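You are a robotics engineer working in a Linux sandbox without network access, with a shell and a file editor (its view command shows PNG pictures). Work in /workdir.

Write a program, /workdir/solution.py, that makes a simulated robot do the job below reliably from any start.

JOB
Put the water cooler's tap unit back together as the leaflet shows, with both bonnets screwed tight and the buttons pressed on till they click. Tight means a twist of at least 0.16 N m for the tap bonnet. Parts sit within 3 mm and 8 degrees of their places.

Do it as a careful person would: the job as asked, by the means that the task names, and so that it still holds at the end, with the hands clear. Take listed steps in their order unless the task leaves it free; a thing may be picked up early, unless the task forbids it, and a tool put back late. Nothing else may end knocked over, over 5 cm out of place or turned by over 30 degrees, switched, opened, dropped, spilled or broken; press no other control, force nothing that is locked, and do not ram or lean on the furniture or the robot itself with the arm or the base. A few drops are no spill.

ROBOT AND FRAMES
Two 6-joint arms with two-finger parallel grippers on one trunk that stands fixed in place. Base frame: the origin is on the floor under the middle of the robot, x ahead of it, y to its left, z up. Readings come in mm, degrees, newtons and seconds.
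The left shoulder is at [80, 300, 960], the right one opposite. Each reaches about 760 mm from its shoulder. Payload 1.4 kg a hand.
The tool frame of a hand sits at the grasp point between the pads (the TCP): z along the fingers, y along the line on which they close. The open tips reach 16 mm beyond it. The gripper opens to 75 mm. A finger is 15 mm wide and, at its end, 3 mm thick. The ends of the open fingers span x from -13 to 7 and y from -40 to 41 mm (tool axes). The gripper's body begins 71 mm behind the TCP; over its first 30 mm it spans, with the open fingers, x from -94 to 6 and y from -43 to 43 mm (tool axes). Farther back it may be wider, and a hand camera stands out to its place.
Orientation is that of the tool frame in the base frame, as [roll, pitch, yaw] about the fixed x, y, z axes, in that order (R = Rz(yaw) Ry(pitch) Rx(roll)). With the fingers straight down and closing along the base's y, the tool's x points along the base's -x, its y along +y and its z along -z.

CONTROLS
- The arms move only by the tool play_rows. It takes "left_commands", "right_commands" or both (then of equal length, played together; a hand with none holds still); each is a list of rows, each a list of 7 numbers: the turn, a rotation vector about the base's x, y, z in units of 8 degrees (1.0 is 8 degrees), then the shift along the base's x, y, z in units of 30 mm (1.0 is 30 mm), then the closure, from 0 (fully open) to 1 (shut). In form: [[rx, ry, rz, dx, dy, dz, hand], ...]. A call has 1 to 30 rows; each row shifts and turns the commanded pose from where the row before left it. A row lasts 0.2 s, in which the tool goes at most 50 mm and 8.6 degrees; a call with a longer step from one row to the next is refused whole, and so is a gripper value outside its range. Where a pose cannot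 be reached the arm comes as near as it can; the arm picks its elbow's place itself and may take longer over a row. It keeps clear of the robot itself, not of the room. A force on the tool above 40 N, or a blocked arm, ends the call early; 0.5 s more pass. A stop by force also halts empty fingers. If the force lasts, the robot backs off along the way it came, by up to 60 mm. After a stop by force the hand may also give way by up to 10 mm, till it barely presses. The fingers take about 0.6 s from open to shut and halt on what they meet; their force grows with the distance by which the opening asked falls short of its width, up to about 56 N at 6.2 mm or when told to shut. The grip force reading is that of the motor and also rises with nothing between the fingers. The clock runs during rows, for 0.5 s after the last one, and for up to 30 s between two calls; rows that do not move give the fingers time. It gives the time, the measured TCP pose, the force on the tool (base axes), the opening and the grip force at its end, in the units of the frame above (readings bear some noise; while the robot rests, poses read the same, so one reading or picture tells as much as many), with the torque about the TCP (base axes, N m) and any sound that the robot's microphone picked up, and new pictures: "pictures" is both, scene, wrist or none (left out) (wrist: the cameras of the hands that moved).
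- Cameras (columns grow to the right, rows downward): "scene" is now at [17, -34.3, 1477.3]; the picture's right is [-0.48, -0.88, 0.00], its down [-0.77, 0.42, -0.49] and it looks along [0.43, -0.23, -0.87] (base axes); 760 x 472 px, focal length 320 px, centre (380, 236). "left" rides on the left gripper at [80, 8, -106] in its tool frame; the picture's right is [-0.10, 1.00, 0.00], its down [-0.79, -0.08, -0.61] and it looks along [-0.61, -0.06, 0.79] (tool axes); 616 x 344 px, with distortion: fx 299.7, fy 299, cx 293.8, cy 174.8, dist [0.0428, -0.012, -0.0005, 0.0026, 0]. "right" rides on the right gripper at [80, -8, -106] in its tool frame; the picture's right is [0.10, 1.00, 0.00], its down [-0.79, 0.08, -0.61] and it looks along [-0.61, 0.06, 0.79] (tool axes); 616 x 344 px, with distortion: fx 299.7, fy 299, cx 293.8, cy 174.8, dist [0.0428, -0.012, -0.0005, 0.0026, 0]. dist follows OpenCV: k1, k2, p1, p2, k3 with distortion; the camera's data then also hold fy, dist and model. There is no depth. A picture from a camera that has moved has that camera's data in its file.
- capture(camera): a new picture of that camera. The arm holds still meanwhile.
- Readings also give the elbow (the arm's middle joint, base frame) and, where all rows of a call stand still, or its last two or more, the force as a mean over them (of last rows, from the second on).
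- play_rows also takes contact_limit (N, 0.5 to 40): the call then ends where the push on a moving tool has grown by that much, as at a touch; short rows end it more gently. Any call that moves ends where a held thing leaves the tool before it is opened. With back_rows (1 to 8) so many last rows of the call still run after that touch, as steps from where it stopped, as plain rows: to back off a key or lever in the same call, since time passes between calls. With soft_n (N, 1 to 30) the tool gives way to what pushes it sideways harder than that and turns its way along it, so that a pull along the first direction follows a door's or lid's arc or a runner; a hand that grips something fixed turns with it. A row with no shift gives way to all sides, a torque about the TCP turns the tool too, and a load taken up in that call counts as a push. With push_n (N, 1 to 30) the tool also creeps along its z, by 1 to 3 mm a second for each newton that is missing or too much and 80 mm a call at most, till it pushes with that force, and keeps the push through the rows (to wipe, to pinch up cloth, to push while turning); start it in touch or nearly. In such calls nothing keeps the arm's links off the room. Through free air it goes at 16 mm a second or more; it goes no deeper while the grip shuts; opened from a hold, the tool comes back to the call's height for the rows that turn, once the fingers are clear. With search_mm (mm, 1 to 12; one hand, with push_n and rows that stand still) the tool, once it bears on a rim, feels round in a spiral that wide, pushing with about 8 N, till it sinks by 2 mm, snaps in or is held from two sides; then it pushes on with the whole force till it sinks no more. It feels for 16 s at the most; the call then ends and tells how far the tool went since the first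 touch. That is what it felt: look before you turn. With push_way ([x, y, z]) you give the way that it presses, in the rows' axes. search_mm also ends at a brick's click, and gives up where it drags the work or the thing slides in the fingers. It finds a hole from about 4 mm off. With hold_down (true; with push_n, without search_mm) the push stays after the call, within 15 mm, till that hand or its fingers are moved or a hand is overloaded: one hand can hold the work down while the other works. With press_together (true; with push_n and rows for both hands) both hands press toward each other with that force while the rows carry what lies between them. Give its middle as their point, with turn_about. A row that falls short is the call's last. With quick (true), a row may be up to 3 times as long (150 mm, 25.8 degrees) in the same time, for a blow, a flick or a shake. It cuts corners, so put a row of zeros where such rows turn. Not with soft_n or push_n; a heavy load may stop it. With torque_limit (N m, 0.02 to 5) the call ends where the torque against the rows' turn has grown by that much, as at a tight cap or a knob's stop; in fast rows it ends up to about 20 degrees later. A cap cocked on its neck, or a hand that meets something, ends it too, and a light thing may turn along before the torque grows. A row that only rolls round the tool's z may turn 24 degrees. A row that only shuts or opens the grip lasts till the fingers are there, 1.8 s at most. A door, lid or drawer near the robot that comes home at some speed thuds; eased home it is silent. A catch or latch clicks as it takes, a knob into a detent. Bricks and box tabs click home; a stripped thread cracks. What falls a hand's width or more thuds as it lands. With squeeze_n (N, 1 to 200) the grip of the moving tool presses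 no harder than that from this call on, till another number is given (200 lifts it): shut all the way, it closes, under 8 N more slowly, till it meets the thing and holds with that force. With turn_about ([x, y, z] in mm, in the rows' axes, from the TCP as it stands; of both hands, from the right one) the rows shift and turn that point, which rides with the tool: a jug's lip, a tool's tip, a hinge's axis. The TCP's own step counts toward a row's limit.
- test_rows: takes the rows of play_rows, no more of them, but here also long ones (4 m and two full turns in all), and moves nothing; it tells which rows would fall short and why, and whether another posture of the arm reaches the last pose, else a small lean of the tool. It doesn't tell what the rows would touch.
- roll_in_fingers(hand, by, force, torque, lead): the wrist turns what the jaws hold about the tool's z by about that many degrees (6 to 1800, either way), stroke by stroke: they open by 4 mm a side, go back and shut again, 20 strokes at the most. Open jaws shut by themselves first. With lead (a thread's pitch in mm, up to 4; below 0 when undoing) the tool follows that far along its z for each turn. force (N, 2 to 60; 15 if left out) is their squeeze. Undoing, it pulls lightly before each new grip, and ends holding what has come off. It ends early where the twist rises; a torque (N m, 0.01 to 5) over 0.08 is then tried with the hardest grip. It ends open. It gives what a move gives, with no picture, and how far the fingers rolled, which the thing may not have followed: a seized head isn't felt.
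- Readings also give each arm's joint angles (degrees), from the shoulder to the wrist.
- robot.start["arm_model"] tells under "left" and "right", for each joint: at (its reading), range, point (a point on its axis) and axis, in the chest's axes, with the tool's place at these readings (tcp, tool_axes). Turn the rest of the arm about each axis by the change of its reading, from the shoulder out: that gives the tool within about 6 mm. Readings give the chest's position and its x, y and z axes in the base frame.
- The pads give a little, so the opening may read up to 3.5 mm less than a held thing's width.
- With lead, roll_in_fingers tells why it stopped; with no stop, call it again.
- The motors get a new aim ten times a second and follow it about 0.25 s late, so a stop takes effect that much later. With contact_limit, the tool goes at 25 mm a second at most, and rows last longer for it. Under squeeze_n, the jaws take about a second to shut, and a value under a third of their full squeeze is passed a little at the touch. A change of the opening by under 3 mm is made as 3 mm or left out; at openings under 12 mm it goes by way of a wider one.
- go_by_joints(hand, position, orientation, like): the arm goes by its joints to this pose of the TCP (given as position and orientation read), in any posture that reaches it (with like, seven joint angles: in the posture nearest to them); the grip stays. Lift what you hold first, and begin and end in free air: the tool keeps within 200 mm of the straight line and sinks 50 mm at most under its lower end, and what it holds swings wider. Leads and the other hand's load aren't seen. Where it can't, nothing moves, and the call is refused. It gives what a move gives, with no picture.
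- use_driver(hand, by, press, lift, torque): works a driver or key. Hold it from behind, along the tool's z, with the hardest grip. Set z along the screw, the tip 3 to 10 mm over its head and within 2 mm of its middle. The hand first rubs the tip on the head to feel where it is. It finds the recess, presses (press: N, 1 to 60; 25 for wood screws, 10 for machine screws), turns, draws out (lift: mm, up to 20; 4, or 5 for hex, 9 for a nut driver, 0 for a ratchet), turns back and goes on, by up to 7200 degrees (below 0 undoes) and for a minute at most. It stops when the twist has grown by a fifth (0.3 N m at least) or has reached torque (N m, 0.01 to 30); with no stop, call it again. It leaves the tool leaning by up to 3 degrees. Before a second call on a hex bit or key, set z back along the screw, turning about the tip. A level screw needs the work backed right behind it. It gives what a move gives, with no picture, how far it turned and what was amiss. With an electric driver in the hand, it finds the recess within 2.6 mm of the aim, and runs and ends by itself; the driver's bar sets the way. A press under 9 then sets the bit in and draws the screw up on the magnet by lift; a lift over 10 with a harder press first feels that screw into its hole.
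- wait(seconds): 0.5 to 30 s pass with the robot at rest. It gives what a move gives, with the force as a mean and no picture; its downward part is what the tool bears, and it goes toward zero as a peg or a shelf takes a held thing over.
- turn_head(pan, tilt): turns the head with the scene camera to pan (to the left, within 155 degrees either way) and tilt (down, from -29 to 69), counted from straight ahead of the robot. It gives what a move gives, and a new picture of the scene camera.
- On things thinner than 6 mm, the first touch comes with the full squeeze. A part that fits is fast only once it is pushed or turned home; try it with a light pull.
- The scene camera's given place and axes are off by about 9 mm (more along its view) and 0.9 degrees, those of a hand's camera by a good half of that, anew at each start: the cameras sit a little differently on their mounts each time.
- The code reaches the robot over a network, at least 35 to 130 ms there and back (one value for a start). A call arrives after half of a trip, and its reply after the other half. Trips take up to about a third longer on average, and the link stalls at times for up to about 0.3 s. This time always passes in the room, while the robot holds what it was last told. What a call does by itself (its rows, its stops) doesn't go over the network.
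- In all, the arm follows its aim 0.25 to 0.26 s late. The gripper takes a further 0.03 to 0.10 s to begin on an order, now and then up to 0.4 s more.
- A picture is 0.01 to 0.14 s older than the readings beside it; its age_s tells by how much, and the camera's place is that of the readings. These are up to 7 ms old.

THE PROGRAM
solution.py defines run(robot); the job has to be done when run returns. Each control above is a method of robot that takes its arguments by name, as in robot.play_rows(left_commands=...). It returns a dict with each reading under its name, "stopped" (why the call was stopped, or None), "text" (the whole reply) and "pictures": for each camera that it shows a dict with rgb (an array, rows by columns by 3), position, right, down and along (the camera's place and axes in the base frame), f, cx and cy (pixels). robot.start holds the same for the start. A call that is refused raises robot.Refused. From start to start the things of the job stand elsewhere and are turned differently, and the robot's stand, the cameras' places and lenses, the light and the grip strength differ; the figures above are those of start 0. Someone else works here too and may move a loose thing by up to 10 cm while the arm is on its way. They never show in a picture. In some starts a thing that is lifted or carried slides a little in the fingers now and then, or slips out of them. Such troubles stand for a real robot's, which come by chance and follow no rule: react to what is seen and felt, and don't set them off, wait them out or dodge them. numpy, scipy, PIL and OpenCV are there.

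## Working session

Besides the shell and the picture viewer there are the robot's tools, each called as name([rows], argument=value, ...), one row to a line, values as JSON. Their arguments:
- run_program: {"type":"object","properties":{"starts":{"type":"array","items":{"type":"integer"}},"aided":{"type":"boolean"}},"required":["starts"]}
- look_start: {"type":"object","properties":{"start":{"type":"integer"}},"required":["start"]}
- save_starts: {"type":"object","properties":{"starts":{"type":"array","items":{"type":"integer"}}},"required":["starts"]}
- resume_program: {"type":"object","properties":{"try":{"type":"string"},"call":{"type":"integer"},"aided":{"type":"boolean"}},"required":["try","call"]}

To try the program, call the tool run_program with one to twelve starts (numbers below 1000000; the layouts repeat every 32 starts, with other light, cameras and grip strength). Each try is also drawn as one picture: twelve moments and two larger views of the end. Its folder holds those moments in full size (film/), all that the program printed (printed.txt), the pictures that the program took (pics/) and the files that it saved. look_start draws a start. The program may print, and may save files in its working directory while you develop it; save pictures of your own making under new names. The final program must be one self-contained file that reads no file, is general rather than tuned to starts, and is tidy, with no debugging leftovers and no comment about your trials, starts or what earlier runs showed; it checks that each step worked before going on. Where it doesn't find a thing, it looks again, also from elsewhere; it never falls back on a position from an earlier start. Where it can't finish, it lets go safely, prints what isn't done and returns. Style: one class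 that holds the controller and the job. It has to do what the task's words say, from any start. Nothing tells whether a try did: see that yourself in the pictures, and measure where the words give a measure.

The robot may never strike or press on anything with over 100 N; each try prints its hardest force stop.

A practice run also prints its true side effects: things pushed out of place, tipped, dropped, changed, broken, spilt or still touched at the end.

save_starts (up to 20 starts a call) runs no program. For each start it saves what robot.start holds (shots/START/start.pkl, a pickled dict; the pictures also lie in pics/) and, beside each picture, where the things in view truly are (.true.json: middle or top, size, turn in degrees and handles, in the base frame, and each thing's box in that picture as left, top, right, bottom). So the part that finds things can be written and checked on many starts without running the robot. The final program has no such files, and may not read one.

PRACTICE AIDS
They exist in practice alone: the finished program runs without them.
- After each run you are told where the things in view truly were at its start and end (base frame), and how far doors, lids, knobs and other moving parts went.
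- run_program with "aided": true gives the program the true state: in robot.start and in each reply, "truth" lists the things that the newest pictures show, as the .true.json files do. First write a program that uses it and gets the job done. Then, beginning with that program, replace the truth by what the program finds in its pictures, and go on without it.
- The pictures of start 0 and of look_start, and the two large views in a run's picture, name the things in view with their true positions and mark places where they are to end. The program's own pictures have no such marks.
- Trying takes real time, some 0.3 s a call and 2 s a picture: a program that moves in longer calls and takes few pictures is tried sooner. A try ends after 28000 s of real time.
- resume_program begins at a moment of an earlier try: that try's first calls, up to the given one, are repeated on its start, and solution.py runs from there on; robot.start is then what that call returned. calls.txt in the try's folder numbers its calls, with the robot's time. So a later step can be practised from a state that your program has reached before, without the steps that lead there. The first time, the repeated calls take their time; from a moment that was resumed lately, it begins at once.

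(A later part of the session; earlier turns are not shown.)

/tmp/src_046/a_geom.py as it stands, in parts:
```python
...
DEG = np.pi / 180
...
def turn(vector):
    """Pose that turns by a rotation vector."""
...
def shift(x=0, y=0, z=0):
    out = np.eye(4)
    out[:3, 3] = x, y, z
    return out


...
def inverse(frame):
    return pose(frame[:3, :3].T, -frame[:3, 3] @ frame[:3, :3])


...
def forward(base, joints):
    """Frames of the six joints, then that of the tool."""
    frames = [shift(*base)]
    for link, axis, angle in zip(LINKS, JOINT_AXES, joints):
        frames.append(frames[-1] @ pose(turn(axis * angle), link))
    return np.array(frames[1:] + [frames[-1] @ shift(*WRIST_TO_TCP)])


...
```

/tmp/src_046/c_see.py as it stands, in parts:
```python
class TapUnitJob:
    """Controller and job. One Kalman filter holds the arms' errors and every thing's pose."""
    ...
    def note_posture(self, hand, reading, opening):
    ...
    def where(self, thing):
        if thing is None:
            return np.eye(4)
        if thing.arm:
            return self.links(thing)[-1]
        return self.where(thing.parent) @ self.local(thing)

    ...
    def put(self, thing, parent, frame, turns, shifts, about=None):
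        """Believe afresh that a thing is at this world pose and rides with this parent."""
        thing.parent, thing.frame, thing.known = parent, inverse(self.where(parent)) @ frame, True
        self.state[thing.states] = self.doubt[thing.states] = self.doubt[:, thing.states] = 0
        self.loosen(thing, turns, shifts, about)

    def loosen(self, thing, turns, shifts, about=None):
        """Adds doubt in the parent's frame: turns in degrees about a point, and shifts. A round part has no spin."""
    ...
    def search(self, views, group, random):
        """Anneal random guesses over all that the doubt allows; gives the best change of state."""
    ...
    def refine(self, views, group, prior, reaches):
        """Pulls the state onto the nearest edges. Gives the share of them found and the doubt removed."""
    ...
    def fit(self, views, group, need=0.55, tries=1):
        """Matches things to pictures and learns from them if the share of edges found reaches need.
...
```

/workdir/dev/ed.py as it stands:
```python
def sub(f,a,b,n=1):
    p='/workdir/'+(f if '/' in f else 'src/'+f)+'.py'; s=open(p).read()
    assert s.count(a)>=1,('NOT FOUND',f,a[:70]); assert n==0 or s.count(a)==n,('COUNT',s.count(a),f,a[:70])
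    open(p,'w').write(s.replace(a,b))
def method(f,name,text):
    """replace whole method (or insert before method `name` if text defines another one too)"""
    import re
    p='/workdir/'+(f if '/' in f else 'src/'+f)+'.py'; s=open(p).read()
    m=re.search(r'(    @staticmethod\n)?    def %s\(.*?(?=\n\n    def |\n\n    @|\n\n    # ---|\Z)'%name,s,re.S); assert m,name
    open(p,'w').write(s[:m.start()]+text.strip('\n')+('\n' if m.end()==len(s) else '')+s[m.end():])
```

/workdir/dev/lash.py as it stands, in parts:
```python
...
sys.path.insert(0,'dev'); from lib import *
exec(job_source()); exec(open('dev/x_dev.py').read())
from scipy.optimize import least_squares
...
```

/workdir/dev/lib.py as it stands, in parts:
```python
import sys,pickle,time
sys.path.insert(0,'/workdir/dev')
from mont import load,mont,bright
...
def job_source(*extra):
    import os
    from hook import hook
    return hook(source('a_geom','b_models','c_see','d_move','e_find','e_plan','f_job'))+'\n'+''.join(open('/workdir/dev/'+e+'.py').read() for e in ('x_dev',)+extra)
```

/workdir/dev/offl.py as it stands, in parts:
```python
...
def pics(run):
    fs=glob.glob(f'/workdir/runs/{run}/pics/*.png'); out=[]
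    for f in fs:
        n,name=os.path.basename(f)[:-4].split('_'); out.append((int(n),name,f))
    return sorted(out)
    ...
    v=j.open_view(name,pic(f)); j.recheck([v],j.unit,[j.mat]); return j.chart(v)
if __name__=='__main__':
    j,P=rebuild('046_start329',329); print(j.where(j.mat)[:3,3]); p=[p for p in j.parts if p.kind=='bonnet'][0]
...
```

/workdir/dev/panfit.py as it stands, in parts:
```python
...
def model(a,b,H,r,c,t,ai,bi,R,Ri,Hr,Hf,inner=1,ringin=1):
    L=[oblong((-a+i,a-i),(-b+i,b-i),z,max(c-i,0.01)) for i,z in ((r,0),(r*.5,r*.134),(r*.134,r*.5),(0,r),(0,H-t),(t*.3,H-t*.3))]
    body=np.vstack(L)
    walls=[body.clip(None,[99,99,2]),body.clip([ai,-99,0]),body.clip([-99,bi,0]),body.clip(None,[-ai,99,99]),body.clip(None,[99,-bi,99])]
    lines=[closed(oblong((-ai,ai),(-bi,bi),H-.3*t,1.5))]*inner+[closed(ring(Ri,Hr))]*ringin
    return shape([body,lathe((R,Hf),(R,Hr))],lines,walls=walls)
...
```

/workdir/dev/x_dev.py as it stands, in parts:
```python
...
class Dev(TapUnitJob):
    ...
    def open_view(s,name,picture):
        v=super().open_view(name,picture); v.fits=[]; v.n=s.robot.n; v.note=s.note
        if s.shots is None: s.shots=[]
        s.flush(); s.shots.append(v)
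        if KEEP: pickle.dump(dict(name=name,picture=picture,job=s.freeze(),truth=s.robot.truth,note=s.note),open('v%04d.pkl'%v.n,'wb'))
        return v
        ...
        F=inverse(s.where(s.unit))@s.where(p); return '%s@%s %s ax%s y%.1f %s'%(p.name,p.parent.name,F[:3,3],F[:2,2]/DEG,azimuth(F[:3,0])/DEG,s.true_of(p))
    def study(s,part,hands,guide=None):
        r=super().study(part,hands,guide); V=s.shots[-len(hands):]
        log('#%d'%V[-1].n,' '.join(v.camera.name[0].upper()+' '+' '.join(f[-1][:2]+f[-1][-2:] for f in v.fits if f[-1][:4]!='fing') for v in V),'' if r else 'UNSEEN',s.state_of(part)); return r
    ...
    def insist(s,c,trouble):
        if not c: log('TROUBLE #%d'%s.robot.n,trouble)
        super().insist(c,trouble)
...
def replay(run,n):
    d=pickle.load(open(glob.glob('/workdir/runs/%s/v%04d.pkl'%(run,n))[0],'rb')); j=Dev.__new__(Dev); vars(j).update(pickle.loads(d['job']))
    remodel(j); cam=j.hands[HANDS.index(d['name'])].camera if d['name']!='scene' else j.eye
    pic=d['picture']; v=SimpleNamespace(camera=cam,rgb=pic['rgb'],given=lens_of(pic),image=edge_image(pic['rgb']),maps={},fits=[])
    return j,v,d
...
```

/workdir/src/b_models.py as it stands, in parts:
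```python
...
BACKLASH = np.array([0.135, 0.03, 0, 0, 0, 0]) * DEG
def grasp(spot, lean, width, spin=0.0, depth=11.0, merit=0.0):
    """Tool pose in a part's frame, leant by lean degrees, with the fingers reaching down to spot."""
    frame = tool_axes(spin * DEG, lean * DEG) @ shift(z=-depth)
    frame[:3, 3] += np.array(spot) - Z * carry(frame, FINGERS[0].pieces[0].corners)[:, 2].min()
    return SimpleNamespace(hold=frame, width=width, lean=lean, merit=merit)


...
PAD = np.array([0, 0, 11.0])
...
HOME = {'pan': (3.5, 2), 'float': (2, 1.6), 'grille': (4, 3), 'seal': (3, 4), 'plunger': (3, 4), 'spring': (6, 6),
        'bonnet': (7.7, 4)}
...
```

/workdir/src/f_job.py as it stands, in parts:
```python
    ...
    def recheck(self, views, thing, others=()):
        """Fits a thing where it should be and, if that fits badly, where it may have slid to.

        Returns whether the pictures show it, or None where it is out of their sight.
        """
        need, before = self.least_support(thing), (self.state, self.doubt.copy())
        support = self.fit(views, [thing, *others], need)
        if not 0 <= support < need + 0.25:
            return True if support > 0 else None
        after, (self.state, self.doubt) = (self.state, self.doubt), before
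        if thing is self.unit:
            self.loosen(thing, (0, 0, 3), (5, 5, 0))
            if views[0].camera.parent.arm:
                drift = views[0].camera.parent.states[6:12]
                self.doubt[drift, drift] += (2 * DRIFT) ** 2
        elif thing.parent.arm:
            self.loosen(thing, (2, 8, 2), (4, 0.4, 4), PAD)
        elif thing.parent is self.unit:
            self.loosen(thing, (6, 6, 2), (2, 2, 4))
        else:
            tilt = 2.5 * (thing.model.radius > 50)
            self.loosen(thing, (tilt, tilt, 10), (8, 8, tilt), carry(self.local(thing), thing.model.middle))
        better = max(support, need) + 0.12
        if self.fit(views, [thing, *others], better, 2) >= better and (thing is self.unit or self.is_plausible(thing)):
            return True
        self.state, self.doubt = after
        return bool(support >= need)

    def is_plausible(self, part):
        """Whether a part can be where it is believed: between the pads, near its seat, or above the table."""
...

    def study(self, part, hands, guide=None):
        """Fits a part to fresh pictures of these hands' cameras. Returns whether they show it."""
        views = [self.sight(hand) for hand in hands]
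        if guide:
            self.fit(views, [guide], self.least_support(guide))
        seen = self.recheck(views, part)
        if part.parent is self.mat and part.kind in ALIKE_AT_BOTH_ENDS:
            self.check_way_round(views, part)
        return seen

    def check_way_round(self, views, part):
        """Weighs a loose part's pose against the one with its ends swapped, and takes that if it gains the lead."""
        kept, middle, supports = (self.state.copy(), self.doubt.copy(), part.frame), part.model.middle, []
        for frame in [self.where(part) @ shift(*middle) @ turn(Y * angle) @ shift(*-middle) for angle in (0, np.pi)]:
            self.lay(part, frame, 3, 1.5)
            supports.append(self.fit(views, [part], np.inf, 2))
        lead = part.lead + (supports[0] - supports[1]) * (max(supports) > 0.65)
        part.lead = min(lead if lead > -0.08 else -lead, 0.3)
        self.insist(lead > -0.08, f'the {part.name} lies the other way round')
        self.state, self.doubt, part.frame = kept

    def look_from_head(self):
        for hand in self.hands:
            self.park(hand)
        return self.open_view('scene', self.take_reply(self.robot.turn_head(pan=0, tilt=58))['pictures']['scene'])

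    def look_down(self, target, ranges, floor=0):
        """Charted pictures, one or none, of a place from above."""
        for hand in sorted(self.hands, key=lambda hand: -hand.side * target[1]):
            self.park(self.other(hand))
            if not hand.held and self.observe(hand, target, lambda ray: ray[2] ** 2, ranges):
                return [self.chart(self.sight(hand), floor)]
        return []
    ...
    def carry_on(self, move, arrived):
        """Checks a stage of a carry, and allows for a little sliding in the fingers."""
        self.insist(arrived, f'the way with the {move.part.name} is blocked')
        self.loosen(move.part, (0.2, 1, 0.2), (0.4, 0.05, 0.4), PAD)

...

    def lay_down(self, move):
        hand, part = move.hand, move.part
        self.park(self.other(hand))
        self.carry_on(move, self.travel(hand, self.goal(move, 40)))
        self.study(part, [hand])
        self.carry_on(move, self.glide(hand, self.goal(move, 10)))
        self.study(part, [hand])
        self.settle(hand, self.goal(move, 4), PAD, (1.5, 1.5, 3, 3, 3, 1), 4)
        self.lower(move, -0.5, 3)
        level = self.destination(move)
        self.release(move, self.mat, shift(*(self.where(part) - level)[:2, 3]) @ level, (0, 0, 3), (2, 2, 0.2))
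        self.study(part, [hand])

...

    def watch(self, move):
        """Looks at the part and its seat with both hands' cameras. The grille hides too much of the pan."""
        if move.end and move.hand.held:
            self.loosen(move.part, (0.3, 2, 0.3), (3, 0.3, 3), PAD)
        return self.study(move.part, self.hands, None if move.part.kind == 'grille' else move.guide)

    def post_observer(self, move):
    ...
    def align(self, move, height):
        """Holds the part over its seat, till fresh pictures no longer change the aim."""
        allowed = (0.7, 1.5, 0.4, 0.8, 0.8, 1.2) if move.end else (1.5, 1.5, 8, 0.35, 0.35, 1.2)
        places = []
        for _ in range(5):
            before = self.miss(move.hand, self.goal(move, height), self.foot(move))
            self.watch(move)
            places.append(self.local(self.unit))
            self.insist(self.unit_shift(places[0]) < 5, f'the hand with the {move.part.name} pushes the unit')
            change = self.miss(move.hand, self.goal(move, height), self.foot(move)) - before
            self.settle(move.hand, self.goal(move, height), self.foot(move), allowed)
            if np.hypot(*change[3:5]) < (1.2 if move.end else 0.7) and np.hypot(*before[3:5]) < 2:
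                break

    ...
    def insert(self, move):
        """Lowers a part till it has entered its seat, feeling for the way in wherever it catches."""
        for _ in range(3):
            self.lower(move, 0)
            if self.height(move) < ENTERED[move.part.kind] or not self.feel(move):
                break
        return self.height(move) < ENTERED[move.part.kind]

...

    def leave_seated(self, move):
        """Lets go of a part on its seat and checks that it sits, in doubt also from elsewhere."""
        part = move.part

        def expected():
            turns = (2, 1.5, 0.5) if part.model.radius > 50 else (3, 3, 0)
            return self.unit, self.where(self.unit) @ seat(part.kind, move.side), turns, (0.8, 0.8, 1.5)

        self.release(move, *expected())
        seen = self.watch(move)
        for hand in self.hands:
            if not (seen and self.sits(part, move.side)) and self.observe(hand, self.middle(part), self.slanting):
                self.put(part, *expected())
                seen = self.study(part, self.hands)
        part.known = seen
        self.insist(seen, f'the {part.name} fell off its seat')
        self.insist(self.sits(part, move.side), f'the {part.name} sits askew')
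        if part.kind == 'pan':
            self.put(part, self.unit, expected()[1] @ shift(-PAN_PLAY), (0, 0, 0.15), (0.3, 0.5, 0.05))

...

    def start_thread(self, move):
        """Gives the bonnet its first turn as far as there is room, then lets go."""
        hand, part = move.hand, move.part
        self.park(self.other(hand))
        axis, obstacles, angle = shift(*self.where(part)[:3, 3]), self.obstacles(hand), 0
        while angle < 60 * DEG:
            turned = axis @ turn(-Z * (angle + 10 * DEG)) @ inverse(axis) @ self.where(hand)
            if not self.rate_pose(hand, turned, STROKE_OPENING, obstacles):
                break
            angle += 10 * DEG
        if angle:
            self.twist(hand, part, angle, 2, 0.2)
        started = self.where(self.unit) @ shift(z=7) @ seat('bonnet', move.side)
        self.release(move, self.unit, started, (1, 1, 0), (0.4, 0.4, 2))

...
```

```bash
cd /workdir; python3 - <<'E'
import glob,re,collections
tot=collections.Counter(); uns=collections.Counter(); where=collections.defaultdict(list); nothome=collections.Counter(); homes=collections.Counter()
for f in sorted(glob.glob('runs/04[0-9]_*/dev.txt')+glob.glob('runs/03[5-9]_*/dev.txt')):
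    L=open(f).read().split('\n')
    for i,l in enumerate(L):
        m=re.search(r'#(\d+) (L .* R .*?) (UNSEEN )?(\w+ ?\w*)@(left|right)',l)
        if m:
            k=m.group(4).split()[-1]; tot[k]+=1
            if 'UNSEEN' in l: uns[k]+=1; where[k].append(f.split('/')[1][:3]+f.split('/')[1][9:]+'#'+m.group(1)+':'+l.split()[-1]+('*' if 'HOME' in L[i+1] else ''))
        m=re.search(r'(NOT)?HOME (\w+)',l)
        if m: (nothome if m.group(1) else homes)[m.group(2)]+=1
for k in tot: print(k,tot[k],uns[k],'home',homes[k],'nothome',nothome[k],' '.join(where[k][:40]))
E
```

```text
pan 304 0 home 38 nothome 15 
float 198 0 home 37 nothome 3 
grille 357 0 home 38 nothome 27 
seal 273 10 home 59 nothome 9 04250#234:t13 04250#301:t16* 04250#334:t17 04250#382:t20 04430#491:t22 048429#432:t26 048429#447:t65* 048429#450:t65 048429#459:t67 048429#474:t79*
plunger 229 0 home 57 nothome 0 
spring 266 1 home 58 nothome 11 048426#523:t4*
bonnet 789 67 home 57 nothome 31 04427#2704:t177 04427#2727:t179 04427#2731:t179 04427#2735:t179 04427#2739:t178 04427#2749:t178 04427#2772:t175 04427#2780:t174 04427#2815:t178 04427#2851:t175 04427#2906:t175 04427#2983:t179 04427#2987:t179 04427#2994:t179 04427#3000:t179 04427#3007:t179 04427#3024:t176 04427#3032:t177 04427#3067:t179 04427#3075:t178 04427#3089:t176 04427#3136:t165 04427#3146:t164 04427#3158:t165 04427#3162:t169 04427#3166:t170 04427#3170:t170 04427#3174:t169 04427#3234:t177 04427#3238:t177 04427#3242:t176 04427#3268:t177* 04427#3287:t178 04427#3312:t179 04427#3322:t177 04427#3332:t174 04427#3361:t175 04427#3370:t178 04427#3380:t177 04427#3493:t179
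button 282 0 home 54 nothome 12 
```

```bash
cd /workdir; python3 - <<'E'
import glob,re,collections,numpy as np
for kind in ('seal',):
  for f in sorted(glob.glob('runs/04[0-9]_*/dev.txt')+glob.glob('runs/03[5-9]_*/dev.txt')):
    L=open(f).read().split('\n'); seq=[]; 
    for i,l in enumerate(L):
        if l.strip().startswith('PLAN') and kind in l: seq=[l.split('rating')[0].split()[-5:]]; 
        m=re.search(r'#(\d+) (.*?) (UNSEEN )?%s@(left|right) \[(.*?)\] ax\[(.*?)\] y\S+ d\[(.*?)\] t(\d+)'%kind,l)
        if m and seq:
            ax=np.hypot(*map(float,m.group(6).split())); sup=re.findall(r'se(\d\d)',m.group(2))
            seq.append('%s:%.0f/%s'%(','.join(sup),ax,m.group(8)))
        if re.search(r'(NOT)?HOME %s'%kind,l) and seq:
            print(f.split('/')[1][:3]+f.split('/')[1][9:],' '.join(seq[0]).replace('grasp ','g').replace(' lean ','/'),' '.join(seq[1:]),l.split()[0]); seq=[['  ..']]
E
```

```text
03812 right g5/42 60,68:1/1 70,75:1/1 91,69:0/1 94,72:0/1 94,70:1/1 90,94,67,68:1/1 90,90,66,68:2/1 85,76:3/1 HOME
03812 right g6/48 74,72:2/1 69,79:0/0 99,66:1/0 99,72,65,80:0/0 99,88,57,84:8/1 HOME
03814 left g5/42 67,72:1/1 67,69:0/1 68,96:0/1 70,96:0/1 68,99:0/1 67,59,96,99:1/2 71,99:1/1 68,94,90,62:13/0 HOME
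03814 right g5/42 60,67:0/2 59,79:12/2 64,63,67,66:0/10 52,62,68,69:1/9 36,81,77,59:3/14 HOME
03816 left g5/42 66,71:2/1 69,75:0/1 69,99:0/1 71,99:1/1 71,99:1/1 72,88:1/0 HOME
03816 right g5/42 81:1/2 71,76:1/1 96,84:0/1 96,76:2/1 75,91:3/2 HOME
03820 right g5/42 58,68:1/1 38,74:11/2 54,94,74,61:0/8 57,99,71,55:2/7 22,84,82,63:1/7 HOME
03820 left g4/35 75,81:1/1 79:2/2 86,97:0/1 86,99:0/1 84,94:0/1 81,94:0/1 79,91:1/1 81,75:2/0 HOME
04019 right g5/42 80:1/2 69,71:3/4 97,65:1/1 97,97,61,66:1/2 97,97,64,70:2/2 94,91,64,65:2/2 97,64:2/2 99,79:2/0 HOME
04019 right g7/53 65,82:57/87 85:3/9 32,48,78,75:0/12 31,50,80,81:1/11 31,54,84,70:2/11 33,60,80,65:1/11 46,64,82,69:1/11 00,82,85,97:4/9 HOME
04021 right g5/42 57,68:2/1 60,58:0/0 94,97,57,57:1/0 99,97,57,58:1/1 91,74:1/1 HOME
04021 right g5/42 55,79:11/1 83:1/11 59,70,63,70:1/10 45,77,70,70:1/11 50,85:1/9 HOME
04022 right g5/42 60,68:1/1 53,66:12/1 33,93,59,65:11/12 99,67:1/2 93,72:1/0 HOME
04022 right g4/35 77:2/1 78:2/2 91,71:0/1 79,75:1/1 88,74:0/1 88,72:0/1 88,79:2/1 HOME
042100 left g5/42 66,73:0/1 68,70:0/1 69,92:0/1 78,99:2/1 HOME
042100 right g5/42 66,70:1/1 68,68:0/1 93,96,58,67:0/1 96,96,59,67:1/1 82,80:2/1 HOME
04249 left g5/42 56,64:0/1 61,65:0/1 68,67,46,96:0/1 62,71,16,92:0/1 72,88:0/2 59,65,92,99:0/1 58,67,88,92:0/1 73,88:2/1 HOME
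04249 right g4/35 85:0/0 76:0/0 92,77:0/0 99,78:1/1 96,76:1/1 99,76:1/1 75,78:1/1 67,40,68,74:1/1 HOME
04250 right g5/42 81:1/1 85:1/1 99,71:0/0 97,79:1/0 50,35,37,75:11/13 NOTHOME
04250   .. 23,38,49,56:11/13 24,24,68,71:10/15 34,31,63,69:10/15 17,45,68,66:10/15 28,29,67,71:10/15 23,46,61,65:8/16 NOTHOME
04250   .. 24,53,72,67:8/16 28,57,68,73:8/17 33,62,62,66:8/17 21,52,60,59:8/17 34,33,65,67:8/17 60,31,77,55:6/18 NOTHOME
04250   .. 31,34,73,77:6/18 21,43,63,72:5/20 24,43,70,72:5/20 34,53,72,69:5/20 14,38,72,73:5/20 47,64,83,89:3/22 NOTHOME
04250 right g5/42 67,76:0/1 75:0/1 94,67:0/1 83,77,71,85:2/1 HOME
04250 right g5/42 77:1/1 68,73:0/0 99,99,60,61:1/0 62,80:3/2 HOME
04255 right g5/42 73,79:1/1 72,69:1/0 94,97,54,71:0/1 94,68:0/1 94,69:0/1 94,35,65,66:0/1 97,68:0/1 92,69:1/0 HOME
04255 left g7/53 57,67:2/3 75:1/2 76,76:0/2 78,85:1/3 94,82:2/1 HOME
04256 right g5/42 69,74:1/0 61,66:1/1 99,97,41,52:0/0 99,99,47,66:1/1 97,67:1/1 90,80,58,89:11/1 HOME
04256 left g5/42 80:0/0 76:2/1 68,99:0/1 83,99:1/1 72,99:1/0 HOME
04427 left g5/42 69,54:0/1 68,72:0/1 72,96:0/1 71,96:0/0 72,96:0/0 72,96:1/0 72,96:0/0 82,99:1/1 HOME
04427 left g4/35 74,80:1/1 70,79:1/1 77,88:1/0 72,94:1/0 79,94:1/0 90,83:1/0 HOME
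04430 left g5/42 67,67:0/1 64,79:2/2 67,73,96,96:0/0 81,99:1/0 HOME
04430 left g7/53 78:57/91 80:2/1 83,94:0/1 82,92:1/2 84,94:0/1 82,94:0/1 65,71,43,53:1/17 NOTHOME
04430   .. 51,77,30,24:3/22 50,85,29,99:20/21 81,97:17/18 77,97:16/17 80,97:16/17 51,96,99,40:13/11 HOME
04451 right g5/42 82:3/3 62,62:2/1 97,98,60,69:1/1 98,63:2/2 99,98,60,66:1/1 95,93,62,69:2/2 98,98,60,65:2/2 83,50,71,83:2/1 HOME
04454 left g5/42 82:1/1 74,80:0/1 74,99:1/0 77,97:1/0 46,86,38,78:1/0 HOME
04454 left g7/53 65,87:57/91 59,77:1/3 52,52,95,97:1/4 69,88:1/4 95,70:1/0 HOME
04461 left g5/42 72,74:1/0 75,76:1/1 68,99:0/0 68,99:0/1 78,99:1/1 HOME
04461 left g5/42 69,78:1/1 72,78:0/1 67,99:0/1 74,99:1/3 HOME
04559 left g4/35 69,81:1/1 87:1/1 78,92:1/0 73,99:1/1 80,99:1/1 79,99:1/0 83,99:1/1 92,99:1/0 HOME
04559 right g7/53 52,84:57/91 42,67:1/3 80,80,69,75:0/4 80,88,67,74:1/4 88,99:2/0 HOME
04562 left g5/42 68,75:1/0 77:0/0 75,96:0/0 69,92:1/1 74,96:1/1 72,96:1/1 73,99:1/0 54,76,99,70:13/2 HOME
04562 left g11/90 67,76:57/90 67,74:1/2 67,97:1/2 87,99:2/4 HOME
04583 right g5/42 74,77:0/1 69,75:0/1 99,69:1/1 99,69:0/1 99,66:0/1 94,69:1/2 78,94,70,66:2/2 83,50,68,91:0/0 HOME
04583 right g5/42 65,76:0/1 70,72:1/0 99,67,65,68:1/1 96,28,63,68:0/1 85,99,62,61:2/2 99,90,68,86:12/1 HOME
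047326 left g5/42 74,71:1/1 80:1/1 66,99:0/1 71,99:2/0 HOME
047326 left g5/42 77:0/0 67,78:1/1 65,97:1/1 70,93:1/2 73,82,80,89:1/0 HOME
047329 right g5/42 70,77:0/1 72,77:1/0 91,69:0/1 97,72:0/1 94,72:1/2 82,76:2/1 HOME
047329 right g6/48 61,69:1/2 53,74:10/1 46,54,58,64:0/10 46,50,75,74:2/11 15,33,79,87:2/13 NOTHOME
047329   .. 88,99:2/2 92,83:2/2 89,99:0/1 71,82:2/2 73,80,69,80:1/9 NOTHOME
047329   .. 88,75:2/3 84,76:1/3 89,99:0/0 HOME
048416 right g5/42 65,72:1/1 57,67:1/1 94,91,64,68:0/2 97,97,64,60:1/2 91,88,14,87:9/2 HOME
048416 right g5/42 55,51:0/2 63,80:1/2 92,47,64,63:0/1 88,78:3/2 HOME
048417 left g5/42 74,81:0/0 74,75:1/1 82,99:0/1 73,96:0/1 75,96:0/1 74,96:0/1 75,96:0/1 42,75,80,89:1/0 HOME
048417 left g5/42 82:1/1 67,73:2/1 68,94:0/1 65,72,82,80:1/1 65,73,83,88:1/1 58,76,85,85:1/1 55,71,85,87:1/1 67,69,70,70:2/1 HOME
048419 left g5/42 76:1/1 76:1/1 75,96:1/1 74,88:0/1 74,92:1/0 73,81:1/1 75,92:1/1 82,62:2/1 HOME
048419 right g5/42 66,67:2/2 65,76:1/1 93,89,68,78:0/1 99,67:1/2 82,92,61,73:12/1 HOME
048420 left g5/42 69,70:0/0 71,77:1/0 67,71,96,96:0/0 66,69,88,88:0/1 67,71,92,92:0/0 74,88:1/1 HOME
048420 right g5/42 66,80:1/1 75:0/0 70,93,62,63:0/1 89,96,59,63:1/1 99,75:1/1 HOME
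048424 left g5/42 76:0/1 75:1/1 79,96:0/0 76,99:0/0 78,99:1/1 HOME
048424 left g5/42 67,72:1/1 72,77:1/2 72,91:1/1 69,94:1/2 78,80:1/1 HOME
048426 right g5/42 64,64:2/0 70,64:2/2 99,99,61,64:1/1 97,67:0/1 97,66:0/1 97,66:1/0 97,67:1/0 67,42,75,76:1/0 HOME
048426 right g4/35 79:1/1 82:2/2 99,73:1/1 97,79:1/1 97,82:1/0 99,75:1/1 99,83:1/0 92,69:2/1 HOME
048428 right g5/42 64,77:3/4 77:0/2 99,66:0/1 84,84,62,69:0/1 88,78:1/1 HOME
048428 right g6/48 70,78:0/1 68,75:1/1 96,54,64,78:0/0 99,96,62,61:1/0 99,89,69,95:10/0 HOME
048429 right g5/42 63,68:1/1 68,72:1/1 97,97,60,56:1/0 94,94,65,70:1/0 67,60,74,85:2/0 HOME
048429 right g5/42 48,70:13/1 66,66:1/12 56,69,73,65:1/13 46,62,63,79:0/14 56,80,64,50:0/22 NOTHOME
048429   .. 32,38,52,52:1/26 17,50,33,50:2/65 NOTHOME
048429   .. 04,25,37,64:2/65 20,20,44,59:1/67 33,48:1/79 HOME
```

```bash
cd /workdir; for r in 038_start14 038_start20 040_start19 040_start21 040_start22 042_start50 044_start30 047_start329 048_start429 048_start416; do echo $r $(find runs/$r -maxdepth 1 -name 'v*.pkl' | wc -l); done; cat dev/x_run.py; df -h /workdir | tail -1; nproc; python3 - <<'E'
import glob,re,collections,numpy as np
for kind in ('float','plunger','spring','bonnet','button'):
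  n=0
  for f in sorted(glob.glob('runs/04[0-9]_*/dev.txt')+glob.glob('runs/03[5-9]_*/dev.txt')):
    if '044_start27' in f: continue
    L=open(f).read().split('\n'); seq=[]; bad=False
    for i,l in enumerate(L):
        if l.strip().startswith('PLAN') and kind in l: seq=[l.split('rating')[0].split()[-5:]]; bad=False
        m=re.search(r'#(\d+) (.*?) (UNSEEN )?%s@(left|right) \[(.*?)\] ax\[(.*?)\] y\S+ d\[(.*?)\] t(\d+)'%kind,l)
        if m and seq:
            ax=np.hypot(*map(float,m.group(6).split())); sup=re.findall(r'(?:fl|pl|sp|bo|bl|gr)(\d\d)',m.group(2))
            t=int(m.group(8)); ax=np.degrees(np.arcsin(min(ax/57.3,1)))
            seq.append('%s:%.0f/%s'%(','.join(sup),ax,t)); bad|= (abs(ax-t)>5 and t<50)
        if re.search(r'(NOT)?HOME %s'%kind,l) and seq:
            n+=1
            if bad: print(kind,f.split('/')[1][:3]+f.split('/')[1][9:],' '.join(seq[0]).replace('grasp ','g').replace(' lean ','/'),' '.join(seq[1:])[:170],l.split()[0])
            seq=[['  ..']]; bad=False
  print(kind,n)
E
```

```text
038_start14 310
038_start20 349
040_start19 387
040_start21 349
040_start22 533
042_start50 326
044_start30 352
047_start329 292
048_start429 856
048_start416 314
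KEEP=True
def run(robot):
    j=Dev(Wrap(robot)); guarded(j,j.run)
/dev/vda        252G   43G   40G  52% /
2
float 04021 right g6/48 85:0/0 84:13/13 87,78:13/13 74,69,58,99:13/13 69,66,50,99:7/13 HOME
float 39
plunger 55
spring 03820 right g5/42 60,72:10/0 75:1/10 84,50,88,83:1/10 88,32,65,82,77,73:5/10 91,62,81,70:6/10 82,74,83,70:5/9 87,71,86,65:4/8 76,40,61,73,42,40:2/3 HOME
spring 04451 right g5/42 59,79:5/0 89:2/4 85,75,82,81:1/6 80,62,87,81:1/5 80,56,89,81:1/5 62,38,92,75:4/3 HOME
spring 04461 left g5/42 76:0/0 86:0/0 73,71,80,79,45,55:0/0 87,74,79,80,38,61:11/1 81,77,77,52:12/1 77,72,78,41:12/1 76,69,83,58:12/1 94,72,99,80,44,56:11/1 HOME
spring 04583 right g12/-50 64:90/0 61:0/90 69,92,68,55:1/90 83,92,99,72,53,54:2/90 79,83,60,59:2/90 74,78,89,67,56,59:1/89 79,89,99,76,54,58:1/89 87,75,75,60:1/89 NOTHOME
spring 04583 right g12/-50 57,60:87/0 56,65:1/88 92,61,68,62,53,65:1/88 86,50,57,67,61,68:0/88 NOTHOME
spring 04583 right g12/-50 47,52:88/1 63:1/90 89,16,86,88,47,53:0/90 92,38,42,92,58,57:1/90 97,36,32,72,49,57:1/90 97,44,99,62,53,51:1/90 98,37,45,81,53,55:0/90 96,32,35,85,56,59:0/91 NOTHOME
spring 67
bonnet 04451 right g3/70 85:88/90 71,77:1/6 76,34,69,99,65,85:5/6 79,89,99,84:3/4 81,84,99,82:3/4 76,89,99,84:3/3 79,90,99,84:2/3 99,81:2/2 98,85:2/2 99,87:2/2 98,85:2/2 97,79:2/2 89,37,99,99,73, HOME
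bonnet 58
button 66
```

```bash
cd /workdir; cat dev/lib.py | head -40; cat > dev/held.py <<'E'
"""replay in-hand views of a kind with the current source: held.py kind runglob..."""
import sys; sys.path.insert(0,'/workdir/dev')
from lib import *
exec(job_source())
import re,glob
LOG[0]=open('/dev/null','w')
def carries(run,kind):
    out=[]
    for l in open(run+'/dev.txt'):
        if '> take' in l: out.append([])
        m=re.search(r'#(\d+) (.*?) (UNSEEN )?%s@(left|right) .* t(\d+)'%kind,l)
        if m and out: out[-1].append((int(m.group(1)),' R ' in ' '+m.group(2) and m.group(2).startswith('L'),int(m.group(5))))
        elif 'press' in l and out and out[-1] and out[-1][-1]!='p': out[-1].append('p')
        elif ('leave_seated' in l or 'lay_down' in l or 'TROUBLE' in l or 'start_thread' in l) and out and out[-1]: out.append([])
    return [c for c in out if c]
def load(run,n): return pickle.load(open(run+'/v%04d.pkl'%n,'rb'))
def play(run,seq,kind):
    name=run.split('/')[-1]; seq=[s for s in seq]; n0,pair,_=seq[0]
    j,v,d=replay(name,n0-pair); hand=next((h for h in j.hands if h.held),None)
    if hand is None: return None
    part=hand.held; j.shots=[]; res=[]; j.flush=lambda *a:None
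    for k,s in enumerate(seq):
        if s=='p':
            j.loosen(j.unit,(0,0,.2),(.3,.3,0)); j.doubt[hand.states[6:12],hand.states[6:12]]+=BACKLASH**2; j.carry_on(hand.move,True); res.append('P'); continue
        n,pair,t=s; D=[load(run,m) for m in ([n-1,n] if pair else [n])]
        if k: 
            J=pickle.loads(D[0]['job'])
            for h,g in zip(j.hands,J['hands']): j.note_posture(h,forward(g.shoulder,g.joints)[-1],g.opening)
            if k<3: j.carry_on(hand.move,True)
        pics={d['name']:d['picture'] for d in D}
        j.look=lambda camera:TapUnitJob.open_view(j,camera.name,pics[camera.name])
        j.report_fit=lambda *a:None
        seen=TapUnitJob.study(j,part,j.hands if pair else [hand],hand.move.guide if pair and kind!='grille' else None)
        tilt=np.degrees(np.arccos(j.where(part)[2,2].clip(-1,1)))
        res.append('%s%s%.0f/%d'%('' if seen else 'U','=' if pair else '',tilt,t)+('!' if abs(tilt-t)>5 else ''))
    return res
if __name__=='__main__':
    kind=sys.argv[1]
    for g in sys.argv[2:]:
        for run in sorted(glob.glob('/workdir/runs/'+g)):
            if not glob.glob(run+'/v*.pkl'): continue
            for seq in carries(run,kind):
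                if seq[0]=='p' or not any(s!='p' and s[1] for s in seq): continue
                t0=time.time(); r=play(run,seq,kind)
                print(run.split('/')[-1],seq[0][0],' '.join(r or []),'%.0fs'%(time.time()-t0),flush=True)
E
export OMP_NUM_THREADS=1 OPENBLAS_NUM_THREADS=1; (python3 dev/held.py seal 038_start14 038_start20 040_start19 040_start21 > /tmp/h1.txt 2>&1 &) ; python3 dev/held.py seal 040_start22 042_start50 044_start30 047_start329 048_start429; sleep 5; cat /tmp/h1.txt
```

```text
import sys,pickle,time
sys.path.insert(0,'/workdir/dev')
from mont import load,mont,bright
import numpy as np
np.set_printoptions(precision=2,suppress=True,linewidth=220)
def source(*names): return ''.join(open('/workdir/src/'+n+'.py').read() for n in names)
def overlay(view,fits,sc=2,flip=True):
    import cv2
    im=cv2.resize(bright(view.rgb),None,fx=sc,fy=sc,interpolation=cv2.INTER_CUBIC)
    for pixels,normals,offsets,left,strength in fits:
        for p,n,o,l,s in zip(pixels,normals,offsets,left,strength):
            c=(0,255,0) if abs(l)<.8 and s>1.6 else (255,0,255) if s>1.6 else (255,160,0)
            u=((p+n*(o-l)+.5)*sc-.5); cv2.circle(im,tuple((u*8).astype(int).tolist()),8 if sc<3 else 12,c,-1,cv2.LINE_AA,3)
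    return np.ascontiguousarray(im[::-1,::-1]) if flip and view.camera.name!='scene' else im
def plot(Y,w=1500,h=300,labels=None,lim=None,grid=0.5):
    import cv2
    Y=np.array(Y,float); im=np.full((h,w,3),255,np.uint8); lo,hi=lim or (np.nanmin(Y),np.nanmax(Y))
    fy=lambda v:int(h-14-(v-lo)/(hi-lo+1e-9)*(h-24)); fx=lambda i:int(40+i*(w-50)/max(1,len(Y)-1))
    for g in np.arange(np.ceil(lo/grid)*grid,hi,grid): cv2.line(im,(40,fy(g)),(w,fy(g)),(210,210,210),1); cv2.putText(im,f'{g:.1f}',(2,fy(g)+4),0,.4,(0,0,0),1)
    C=[(255,0,0),(0,160,0),(0,0,255),(230,160,0),(200,0,200),(0,190,190),(0,0,0)]
    for k in range(Y.shape[1]):
        P=np.array([(fx(i),fy(v)) for i,v in enumerate(Y[:,k])]); cv2.polylines(im,[P],False,C[k%7],1,cv2.LINE_AA)
        for p in P: cv2.circle(im,tuple(p.tolist()),2,C[k%7],-1)
    for i,l in enumerate(labels or []): cv2.putText(im,l,(fx(i)-3,h-2),0,.4,(0,0,0),1)
    return im
def job_source(*extra):
    import os
    from hook import hook
    return hook(source('a_geom','b_models','c_see','d_move','e_find','e_plan','f_job'))+'\n'+''.join(open('/workdir/dev/'+e+'.py').read() for e in ('x_dev',)+extra)
040_start22 942 1/1 1/1 =12/12 =2/2 P =1/0 3s
040_start22 996 2/1 2/2 =0/1 =1/1 =0/1 =0/1 P =2/1 3s
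042_start50 206 1/1 1/1 =0/0 =1/0 P =10/13 U=10/13 U=9/15! =9/15! =10/15! =9/15! U=8/16! =8/16! =8/17! =8/17! =7/17! =7/17! P =6/18! =6/18! =5/20! =5/20! =5/20! =5/20! P =3/22! 14s
042_start50 470 0/1 1/1 =0/1 P =2/1 2s
042_start50 514 1/1 0/0 =1/0 P =3/2 2s
044_start30 338 0/1 1/2 =1/0 P =1/0 2s
044_start30 443 91/91 2/1 =0/1 =1/2 =0/1 =0/1 P =1/17! U=3/22! =21/21 =18/18 =17/17 =16/17 P =13/11 7s
047_start329 235 0/1 1/0 =0/1 =0/1 =1/2 P =1/1 3s
047_start329 309 1/2 10/1! =0/10! =2/11! P =2/13! =2/2 =2/2 =1/1 =2/2 P =2/9! =1/3 =1/3 P =0/0 9s
048_start429 357 1/1 1/1 =1/0 =1/0 P =2/0 3s
048_start429 404 13/1! 1/12! =1/13! =0/14! P =1/22! U=2/26! P U=2/65! U=1/65! U=1/67! P U=1/79! 6s
038_start14 237 1/1 0/1 =0/1 =0/1 =0/1 =1/2 =1/1 P =1/0 4s
038_start14 330 0/2 12/2! =0/10! =1/9! P U=3/14! 4s
038_start20 491 1/1 11/2! =0/8! =2/7! P =1/7! 3s
038_start20 558 1/1 2/2 =0/1 =0/1 =0/1 =0/1 =1/1 P =2/0 3s
040_start19 470 1/2 3/4 =1/1 =1/2 =2/2 =2/2 =2/2 P =2/0 4s
040_start19 579 97/87! 2/9! =0/12! =1/11! =1/11! =1/11! =1/11! P =4/9! 6s
040_start21 494 2/1 0/0 =1/0 =1/1 P =1/1 3s
040_start21 555 11/1! 1/11! =1/10! =1/11! P =1/9! 4s
```

```bash
cd /workdir; cp -r src /tmp/src_048; python3 - <<'E'
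import sys; sys.path.insert(0,'dev')
from ed import *
sub('f_job',"""            self.loosen(thing, (2, 8, 2), (4, 0.4, 4), PAD)
""","""            self.loosen(thing, (2, 2 if thing.model.radius < 20 else 8, 2), (4, 0.4, 4), PAD)
""")
sub('f_job',"""            self.check_way_round(views, part)
        return seen
""","""            self.check_way_round(views, part)
        if part.parent.arm and part.model.radius < 20 and len(views) > 1:
            return self.check_pivot(views, part) or seen
        return seen

    def check_pivot(self, views, part):
        \"\"\"Finds out whether a short part has pivoted between the pads, which takes two pictures to tell.\"\"\"
        def agreement():
            state = self.state
            shares = np.array([self.refine([view], [part], state, (1.6,)).support for view in views])
            self.state = state
            return np.mean(np.where(shares < 0, 0, shares))

        hand, local, first = part.parent, self.local(part), agreement()
        best = first + 0.1, self.state.copy(), self.doubt.copy(), part.frame
        for angle in (0, -12, 12, -25, 25, -45, 45, -70, 70) if first < 0.75 else ():
            self.put(part, hand, self.where(hand) @ shift(*PAD) @ turn(Y * angle * DEG) @ shift(*-PAD) @ local,
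                     (1, 5, 1), (3, 0.4, 3), PAD)
            if self.fit(views, [part], 0.6, 2) >= 0.6 and self.is_plausible(part):
                merit = agreement() - abs(angle) / 500
                if merit > best[0]:
                    best = merit, self.state.copy(), self.doubt.copy(), part.frame
        merit, self.state, self.doubt, part.frame = best
        return merit > first + 0.1
""")
E
sed -n 1,30p dev/hook.py
export OMP_NUM_THREADS=1 OPENBLAS_NUM_THREADS=1; (python3 dev/held.py seal 038_start14 038_start20 040_start19 040_start21 > /tmp/h1.txt 2>&1 &) ; python3 dev/held.py seal 040_start22 042_start50 044_start30 047_start329 048_start429; sleep 5; cat /tmp/h1.txt
```

```text
def hook(s):
    for a,b in (("learnt=gain @ weighted @ rates @ spread.T)","learnt=gain @ weighted @ rates @ spread.T, details=(traces, owners, pixels, normals, offsets, left, strength))"),
        ("        if best.support >= need:\n","        if best.support > 0 and hasattr(self,'report_fit'): self.report_fit(views, group, *best.details, best.support)\n        if best.support >= need:\n")):
        assert s.count(a)==1,a; s=s.replace(a,b)
    return s
040_start22 942 1/1 1/1 =12/12 =2/2 P =1/0 3s
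040_start22 996 2/1 2/2 =0/1 =1/1 =0/1 =0/1 P =19/1! 3s
042_start50 206 1/1 1/1 =0/0 =1/0 P =13/13 =13/13 =15/15 =14/15 =15/15 =15/15 =16/16 =16/16 =16/17 =16/17 =17/17 =17/17 P =18/18 =18/18 =19/20 =19/20 =19/20 =19/20 P =21/22 9s
042_start50 470 0/1 1/1 =0/1 P =2/1 2s
042_start50 514 1/1 0/0 =1/0 P =3/2 3s
044_start30 338 0/1 1/2 =1/0 P =1/0 3s
044_start30 443 91/91 2/1 =0/1 =1/2 =0/1 =0/1 P =16/17 =22/22 =22/21 =18/18 =17/17 =17/17 P =10/11 8s
047_start329 235 0/1 1/0 =0/1 =0/1 =1/2 P =1/1 5s
047_start329 309 1/2 1/1 =9/10 =10/11 P =13/13 =9/2! =3/2 =2/1 =2/2 P =2/9! =1/3 =1/3 P =0/0 12s
048_start429 357 1/1 1/1 =1/0 =1/0 P =13/0! 4s
048_start429 404 0/1 12/12 =13/13 =13/14 P =20/22 =26/26 P =63/65 =64/65 =66/67 P =78/79 7s
038_start14 237 1/1 0/1 =0/1 =0/1 =0/1 =1/2 =1/1 P =1/0 5s
038_start14 330 0/2 2/2 =10/10 =10/9 P =12/14 4s
038_start20 491 1/1 U0/2 =9/8 =8/7 P =5/7 5s
038_start20 558 1/1 2/2 =0/1 =0/1 =0/1 =0/1 =1/1 P =2/0 3s
040_start19 470 1/2 3/4 =1/1 =1/2 =2/2 =2/2 =2/2 P =15/0! 4s
040_start19 579 97/87! 2/9! =11/12 =11/11 =11/11 =11/11 =11/11 P =77/9! 6s
040_start21 494 2/1 0/0 =1/0 =1/1 P =1/1 4s
040_start21 555 2/1 13/11 =10/10 =12/11 P =1/9! 5s
```

```bash
cd /workdir; python3 - <<'E'
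import sys; sys.path.insert(0,'dev')
from ed import *
sub('f_job',"""        if part.parent.arm and part.model.radius < 20 and len(views) > 1:
            return self.check_pivot(views, part) or seen
        return seen
""","""        if pivots and part.model.radius < 20:
            self.check_pivot(views, part)
        return seen
""")
sub('f_job',"def study(self, part, hands, guide=None):","def study(self, part, hands, guide=None, pivots=False):")
method('f_job','check_pivot','''    def agreement(self, views, part):
        """The share of a part's edges that are found, with equal weight for each picture."""
        state, shares = self.state, []
        for view in views:
            shares.append(max(self.refine([view], [part], state, (1.6,)).support, 0))
            self.state = state
        return np.mean(shares)

    def check_pivot(self, views, part):
        """Finds out whether a short part has pivoted between the pads, which takes two pictures to tell."""
        hand, local, share = part.parent, self.local(part), self.agreement(views, part)
        options = [(share + 0.1, self.state.copy(), self.doubt.copy(), part.frame)]
        for angle in (0, -12, 12, -25, 25, -45, 45, -70, 70) if share < 0.75 else ():
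            pivoted = shift(*PAD) @ turn(Y * angle * DEG) @ shift(*-PAD) @ local
            self.put(part, hand, self.where(hand) @ pivoted, (1, 5, 1), (3, 0.4, 3), PAD)
            if self.fit(views, [part], 0.6, 2) >= 0.6 and self.is_plausible(part):
                merit = self.agreement(views, part) - abs(angle) / 500
                options.append((merit, self.state.copy(), self.doubt.copy(), part.frame))
        _, self.state, self.doubt, part.frame = max(options, key=lambda option: option[0])
        if (self.local(part) @ hand.move.grasp.hold)[:3, 2] @ hand.move.grasp.hold[2, :3] * 0 + 1 < 0:
            pass
''')
sub('f_job','''        if (self.local(part) @ hand.move.grasp.hold)[:3, 2] @ hand.move.grasp.hold[2, :3] * 0 + 1 < 0:
            pass
''','''        if self.local(part)[:3, 2] @ hand.move.grasp.hold[2, :3] < np.cos(17 * DEG):
            self.put(part, hand, self.where(hand) @ inverse(hand.move.grasp.hold), 0, 0)
            self.insist(False, f'the {part.name} has turned in the fingers')
''')
sub('f_job','''    def watch(self, move):
        """Looks at the part and its seat with both hands' cameras. The grille hides too much of the pan."""
        if move.end and move.hand.held:
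            self.loosen(move.part, (0.3, 2, 0.3), (3, 0.3, 3), PAD)
        return self.study(move.part, self.hands, None if move.part.kind == 'grille' else move.guide)
''','''    def watch(self, move, pivots=False):
        """Looks at the part and its seat with both hands' cameras. The grille hides too much of the pan."""
        if move.end and move.hand.held:
            self.loosen(move.part, (0.3, 2, 0.3), (3, 0.3, 3), PAD)
        return self.study(move.part, self.hands, None if move.part.kind == 'grille' else move.guide, pivots)
''')
sub('f_job','''            self.watch(move)
            places.append(''','''            self.watch(move, pivots=True)
            places.append(''')
import re
s=open('dev/x_dev.py').read()
s=s.replace("def study(s,part,hands,guide=None):\n        r=super().study(part,hands,guide)","def study(s,part,hands,guide=None,pivots=False):\n        r=super().study(part,hands,guide,pivots)")
open('dev/x_dev.py','w').write(s)
s=open('dev/held.py').read()
s=s.replace("        seen=TapUnitJob.study(j,part,j.hands if pair else [hand],hand.move.guide if pair and kind!='grille' else None)\n",
"""        try: seen=TapUnitJob.study(j,part,j.hands if pair else [hand],hand.move.guide if pair and kind!='grille' else None,pair and seq[k-1]!='p')
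        except RuntimeError: res.append('TURNED/%d'%t); break
""").replace("j.shots=[];","j.shots=[]; j.robot=SimpleNamespace(n=0);")
open('dev/held.py','w').write(s)
E
export OMP_NUM_THREADS=1 OPENBLAS_NUM_THREADS=1; (python3 dev/held.py seal '04[0-4]_*' > /tmp/h1.txt 2>&1 &) ; python3 dev/held.py seal '038_*' '04[5-8]_*'; sleep 5; cat /tmp/h1.txt
```

```text
038_start12 340 1/1 1/1 =0/1 =0/1 =1/1 =1/1 =1/1 P =3/1 3s
038_start12 415 2/1 1/0 =1/0 =0/0 P =2/1 2s
038_start14 237 1/1 0/1 =0/1 =0/1 =0/1 =1/2 =1/1 P =1/0 4s
038_start14 330 0/2 2/2 =10/10 =10/9 P =12/14 3s
038_start16 245 2/1 0/1 =0/1 =1/1 =1/1 P =1/0 3s
038_start16 293 1/2 1/1 =0/1 =2/1 P =3/2 2s
038_start20 491 1/1 U0/2 =7/8 =6/7 P =7/7 6s
038_start20 558 1/1 2/2 =0/1 =0/1 =0/1 =0/1 =1/1 P =2/0 3s
045_start59 307 1/1 2/1 =1/0 =1/1 =1/1 =1/0 =1/1 P =1/0 3s
045_start59 399 95/91 1/3 =1/4 =1/4 P =2/0 2s
045_start62 334 1/0 0/0 =0/0 =1/1 =1/1 =1/1 =1/0 P =1/2 4s
045_start62 456 88/90 1/2 =1/2 P =2/4 2s
045_start83 550 0/1 0/1 =1/1 =1/1 =0/1 =1/2 =2/2 P =0/0 5s
045_start83 616 2/1 1/0 =1/1 =0/1 =1/2 P =2/1 3s
047_start326 283 1/1 1/1 =0/1 P =1/0 1s
047_start326 332 0/0 1/1 =1/1 =1/2 P =1/0 2s
047_start329 235 0/1 1/0 =0/1 =0/1 =1/2 P =2/1 3s
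047_start329 309 1/2 1/1 =9/10 =10/11 P =3/13! =3/2 =2/2 =1/1 =2/2 P =2/9! =2/3 =1/3 P =1/0 9s
048_start416 382 1/1 1/1 =0/2 =1/2 P =1/2 4s
048_start416 433 1/2 2/2 =1/1 P =3/2 2s
048_start417 319 0/0 1/1 =0/1 =0/1 =0/1 =0/1 =0/1 P =1/0 4s
048_start417 376 1/1 1/1 =0/1 =1/1 =1/1 =1/1 =1/1 P =2/1 9s
048_start419 278 1/1 1/1 =0/1 =0/1 =1/0 =1/1 =1/1 P =2/1 3s
048_start419 352 2/2 1/1 =0/1 =1/2 P =1/1 2s
048_start420 219 0/0 1/0 =1/0 =0/1 =0/0 P =1/1 3s
048_start420 279 1/1 1/0 =1/1 =1/1 P =2/1 3s
048_start424 229 0/1 1/1 =0/0 =0/0 P =1/1 3s
048_start424 271 1/1 1/2 =1/1 =1/2 P =1/1 2s
048_start426 262 2/0 2/2 =1/1 =1/1 =0/1 =1/0 =1/0 P =1/0 4s
048_start426 329 1/1 2/2 =1/1 =1/1 =1/0 =1/1 =1/0 P =2/1 3s
048_start428 223 3/4 0/2 =0/1 =0/1 P =1/1 2s
048_start428 268 0/1 1/1 =0/0 =1/0 P =9/0! 3s
048_start429 357 1/1 1/1 =1/0 =1/0 P =2/0 3s
048_start429 404 0/1 12/12 =13/13 =13/14 P =20/22 =26/26 P U=22/65! TURNED/65 5s
040_start19 470 1/2 3/4 =1/1 =1/2 =2/2 =2/2 =2/2 P =2/0 4s
040_start19 579 97/87! 2/9! =11/12 =11/11 =11/11 =11/11 =11/11 P =9/9 5s
040_start21 494 2/1 0/0 =1/0 =1/1 P =1/1 2s
040_start21 555 2/1 13/11 =10/10 =12/11 P =9/9 4s
040_start22 942 1/1 1/1 =12/12 =2/2 P =1/0 2s
040_start22 996 2/1 2/2 =0/1 =1/1 =0/1 =0/1 P =2/1 2s
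042_start100 198 0/1 0/1 =0/1 P =2/1 2s
042_start100 244 1/1 0/1 =0/1 =1/1 P =2/1 3s
042_start49 318 1/1 1/1 =0/1 =0/1 =1/2 =0/1 =0/1 P =2/1 6s
042_start49 391 0/0 0/0 =0/0 =1/1 =1/1 =1/1 =1/1 P =1/1 3s
042_start50 206 1/1 1/1 =0/0 =1/0 P U=2/13! U=13/13 =14/15 =14/15 =14/15 =14/15 =16/16 =16/16 =16/17 =16/17 =17/17 =17/17 P =18/18 =18/18 =19/20 =19/20 =19/20 =19/20 P =21/22 10s
042_start50 470 0/1 1/1 =0/1 P =2/1 2s
042_start50 514 1/1 0/0 =1/0 P =3/2 2s
042_start55 372 1/1 1/0 =0/1 =0/1 =0/1 =0/1 =0/1 P =1/0 5s
042_start55 437 2/3 1/2 =1/2 =1/3 P =2/1 2s
042_start56 267 1/0 1/1 =1/0 =1/1 =1/1 P =1/1 4s
042_start56 324 0/0 2/1 =0/1 =1/1 P =1/0 2s
044_start27 684 0/1 0/1 =0/1 =0/0 =0/0 =0/0 =0/0 P =1/1 3s
044_start27 738 1/1 1/1 =1/0 =1/0 =1/0 P =1/0 2s
044_start30 338 0/1 1/2 =1/0 P =1/0 2s
044_start30 443 91/91 2/1 =0/1 =1/2 =0/1 =0/1 P =1/17! TURNED/22 4s
044_start51 616 3/3 2/1 =0/1 =1/2 =1/1 =2/2 =2/2 P =2/1 4s
044_start54 415 1/1 0/1 =1/0 =1/0 P =1/0 2s
044_start54 528 95/91 1/3 =1/4 =1/4 P =1/0 2s
044_start61 377 0/0 1/1 =0/0 =0/1 P =1/1 2s
044_start61 421 1/1 0/1 =0/1 P =1/3 2s
```

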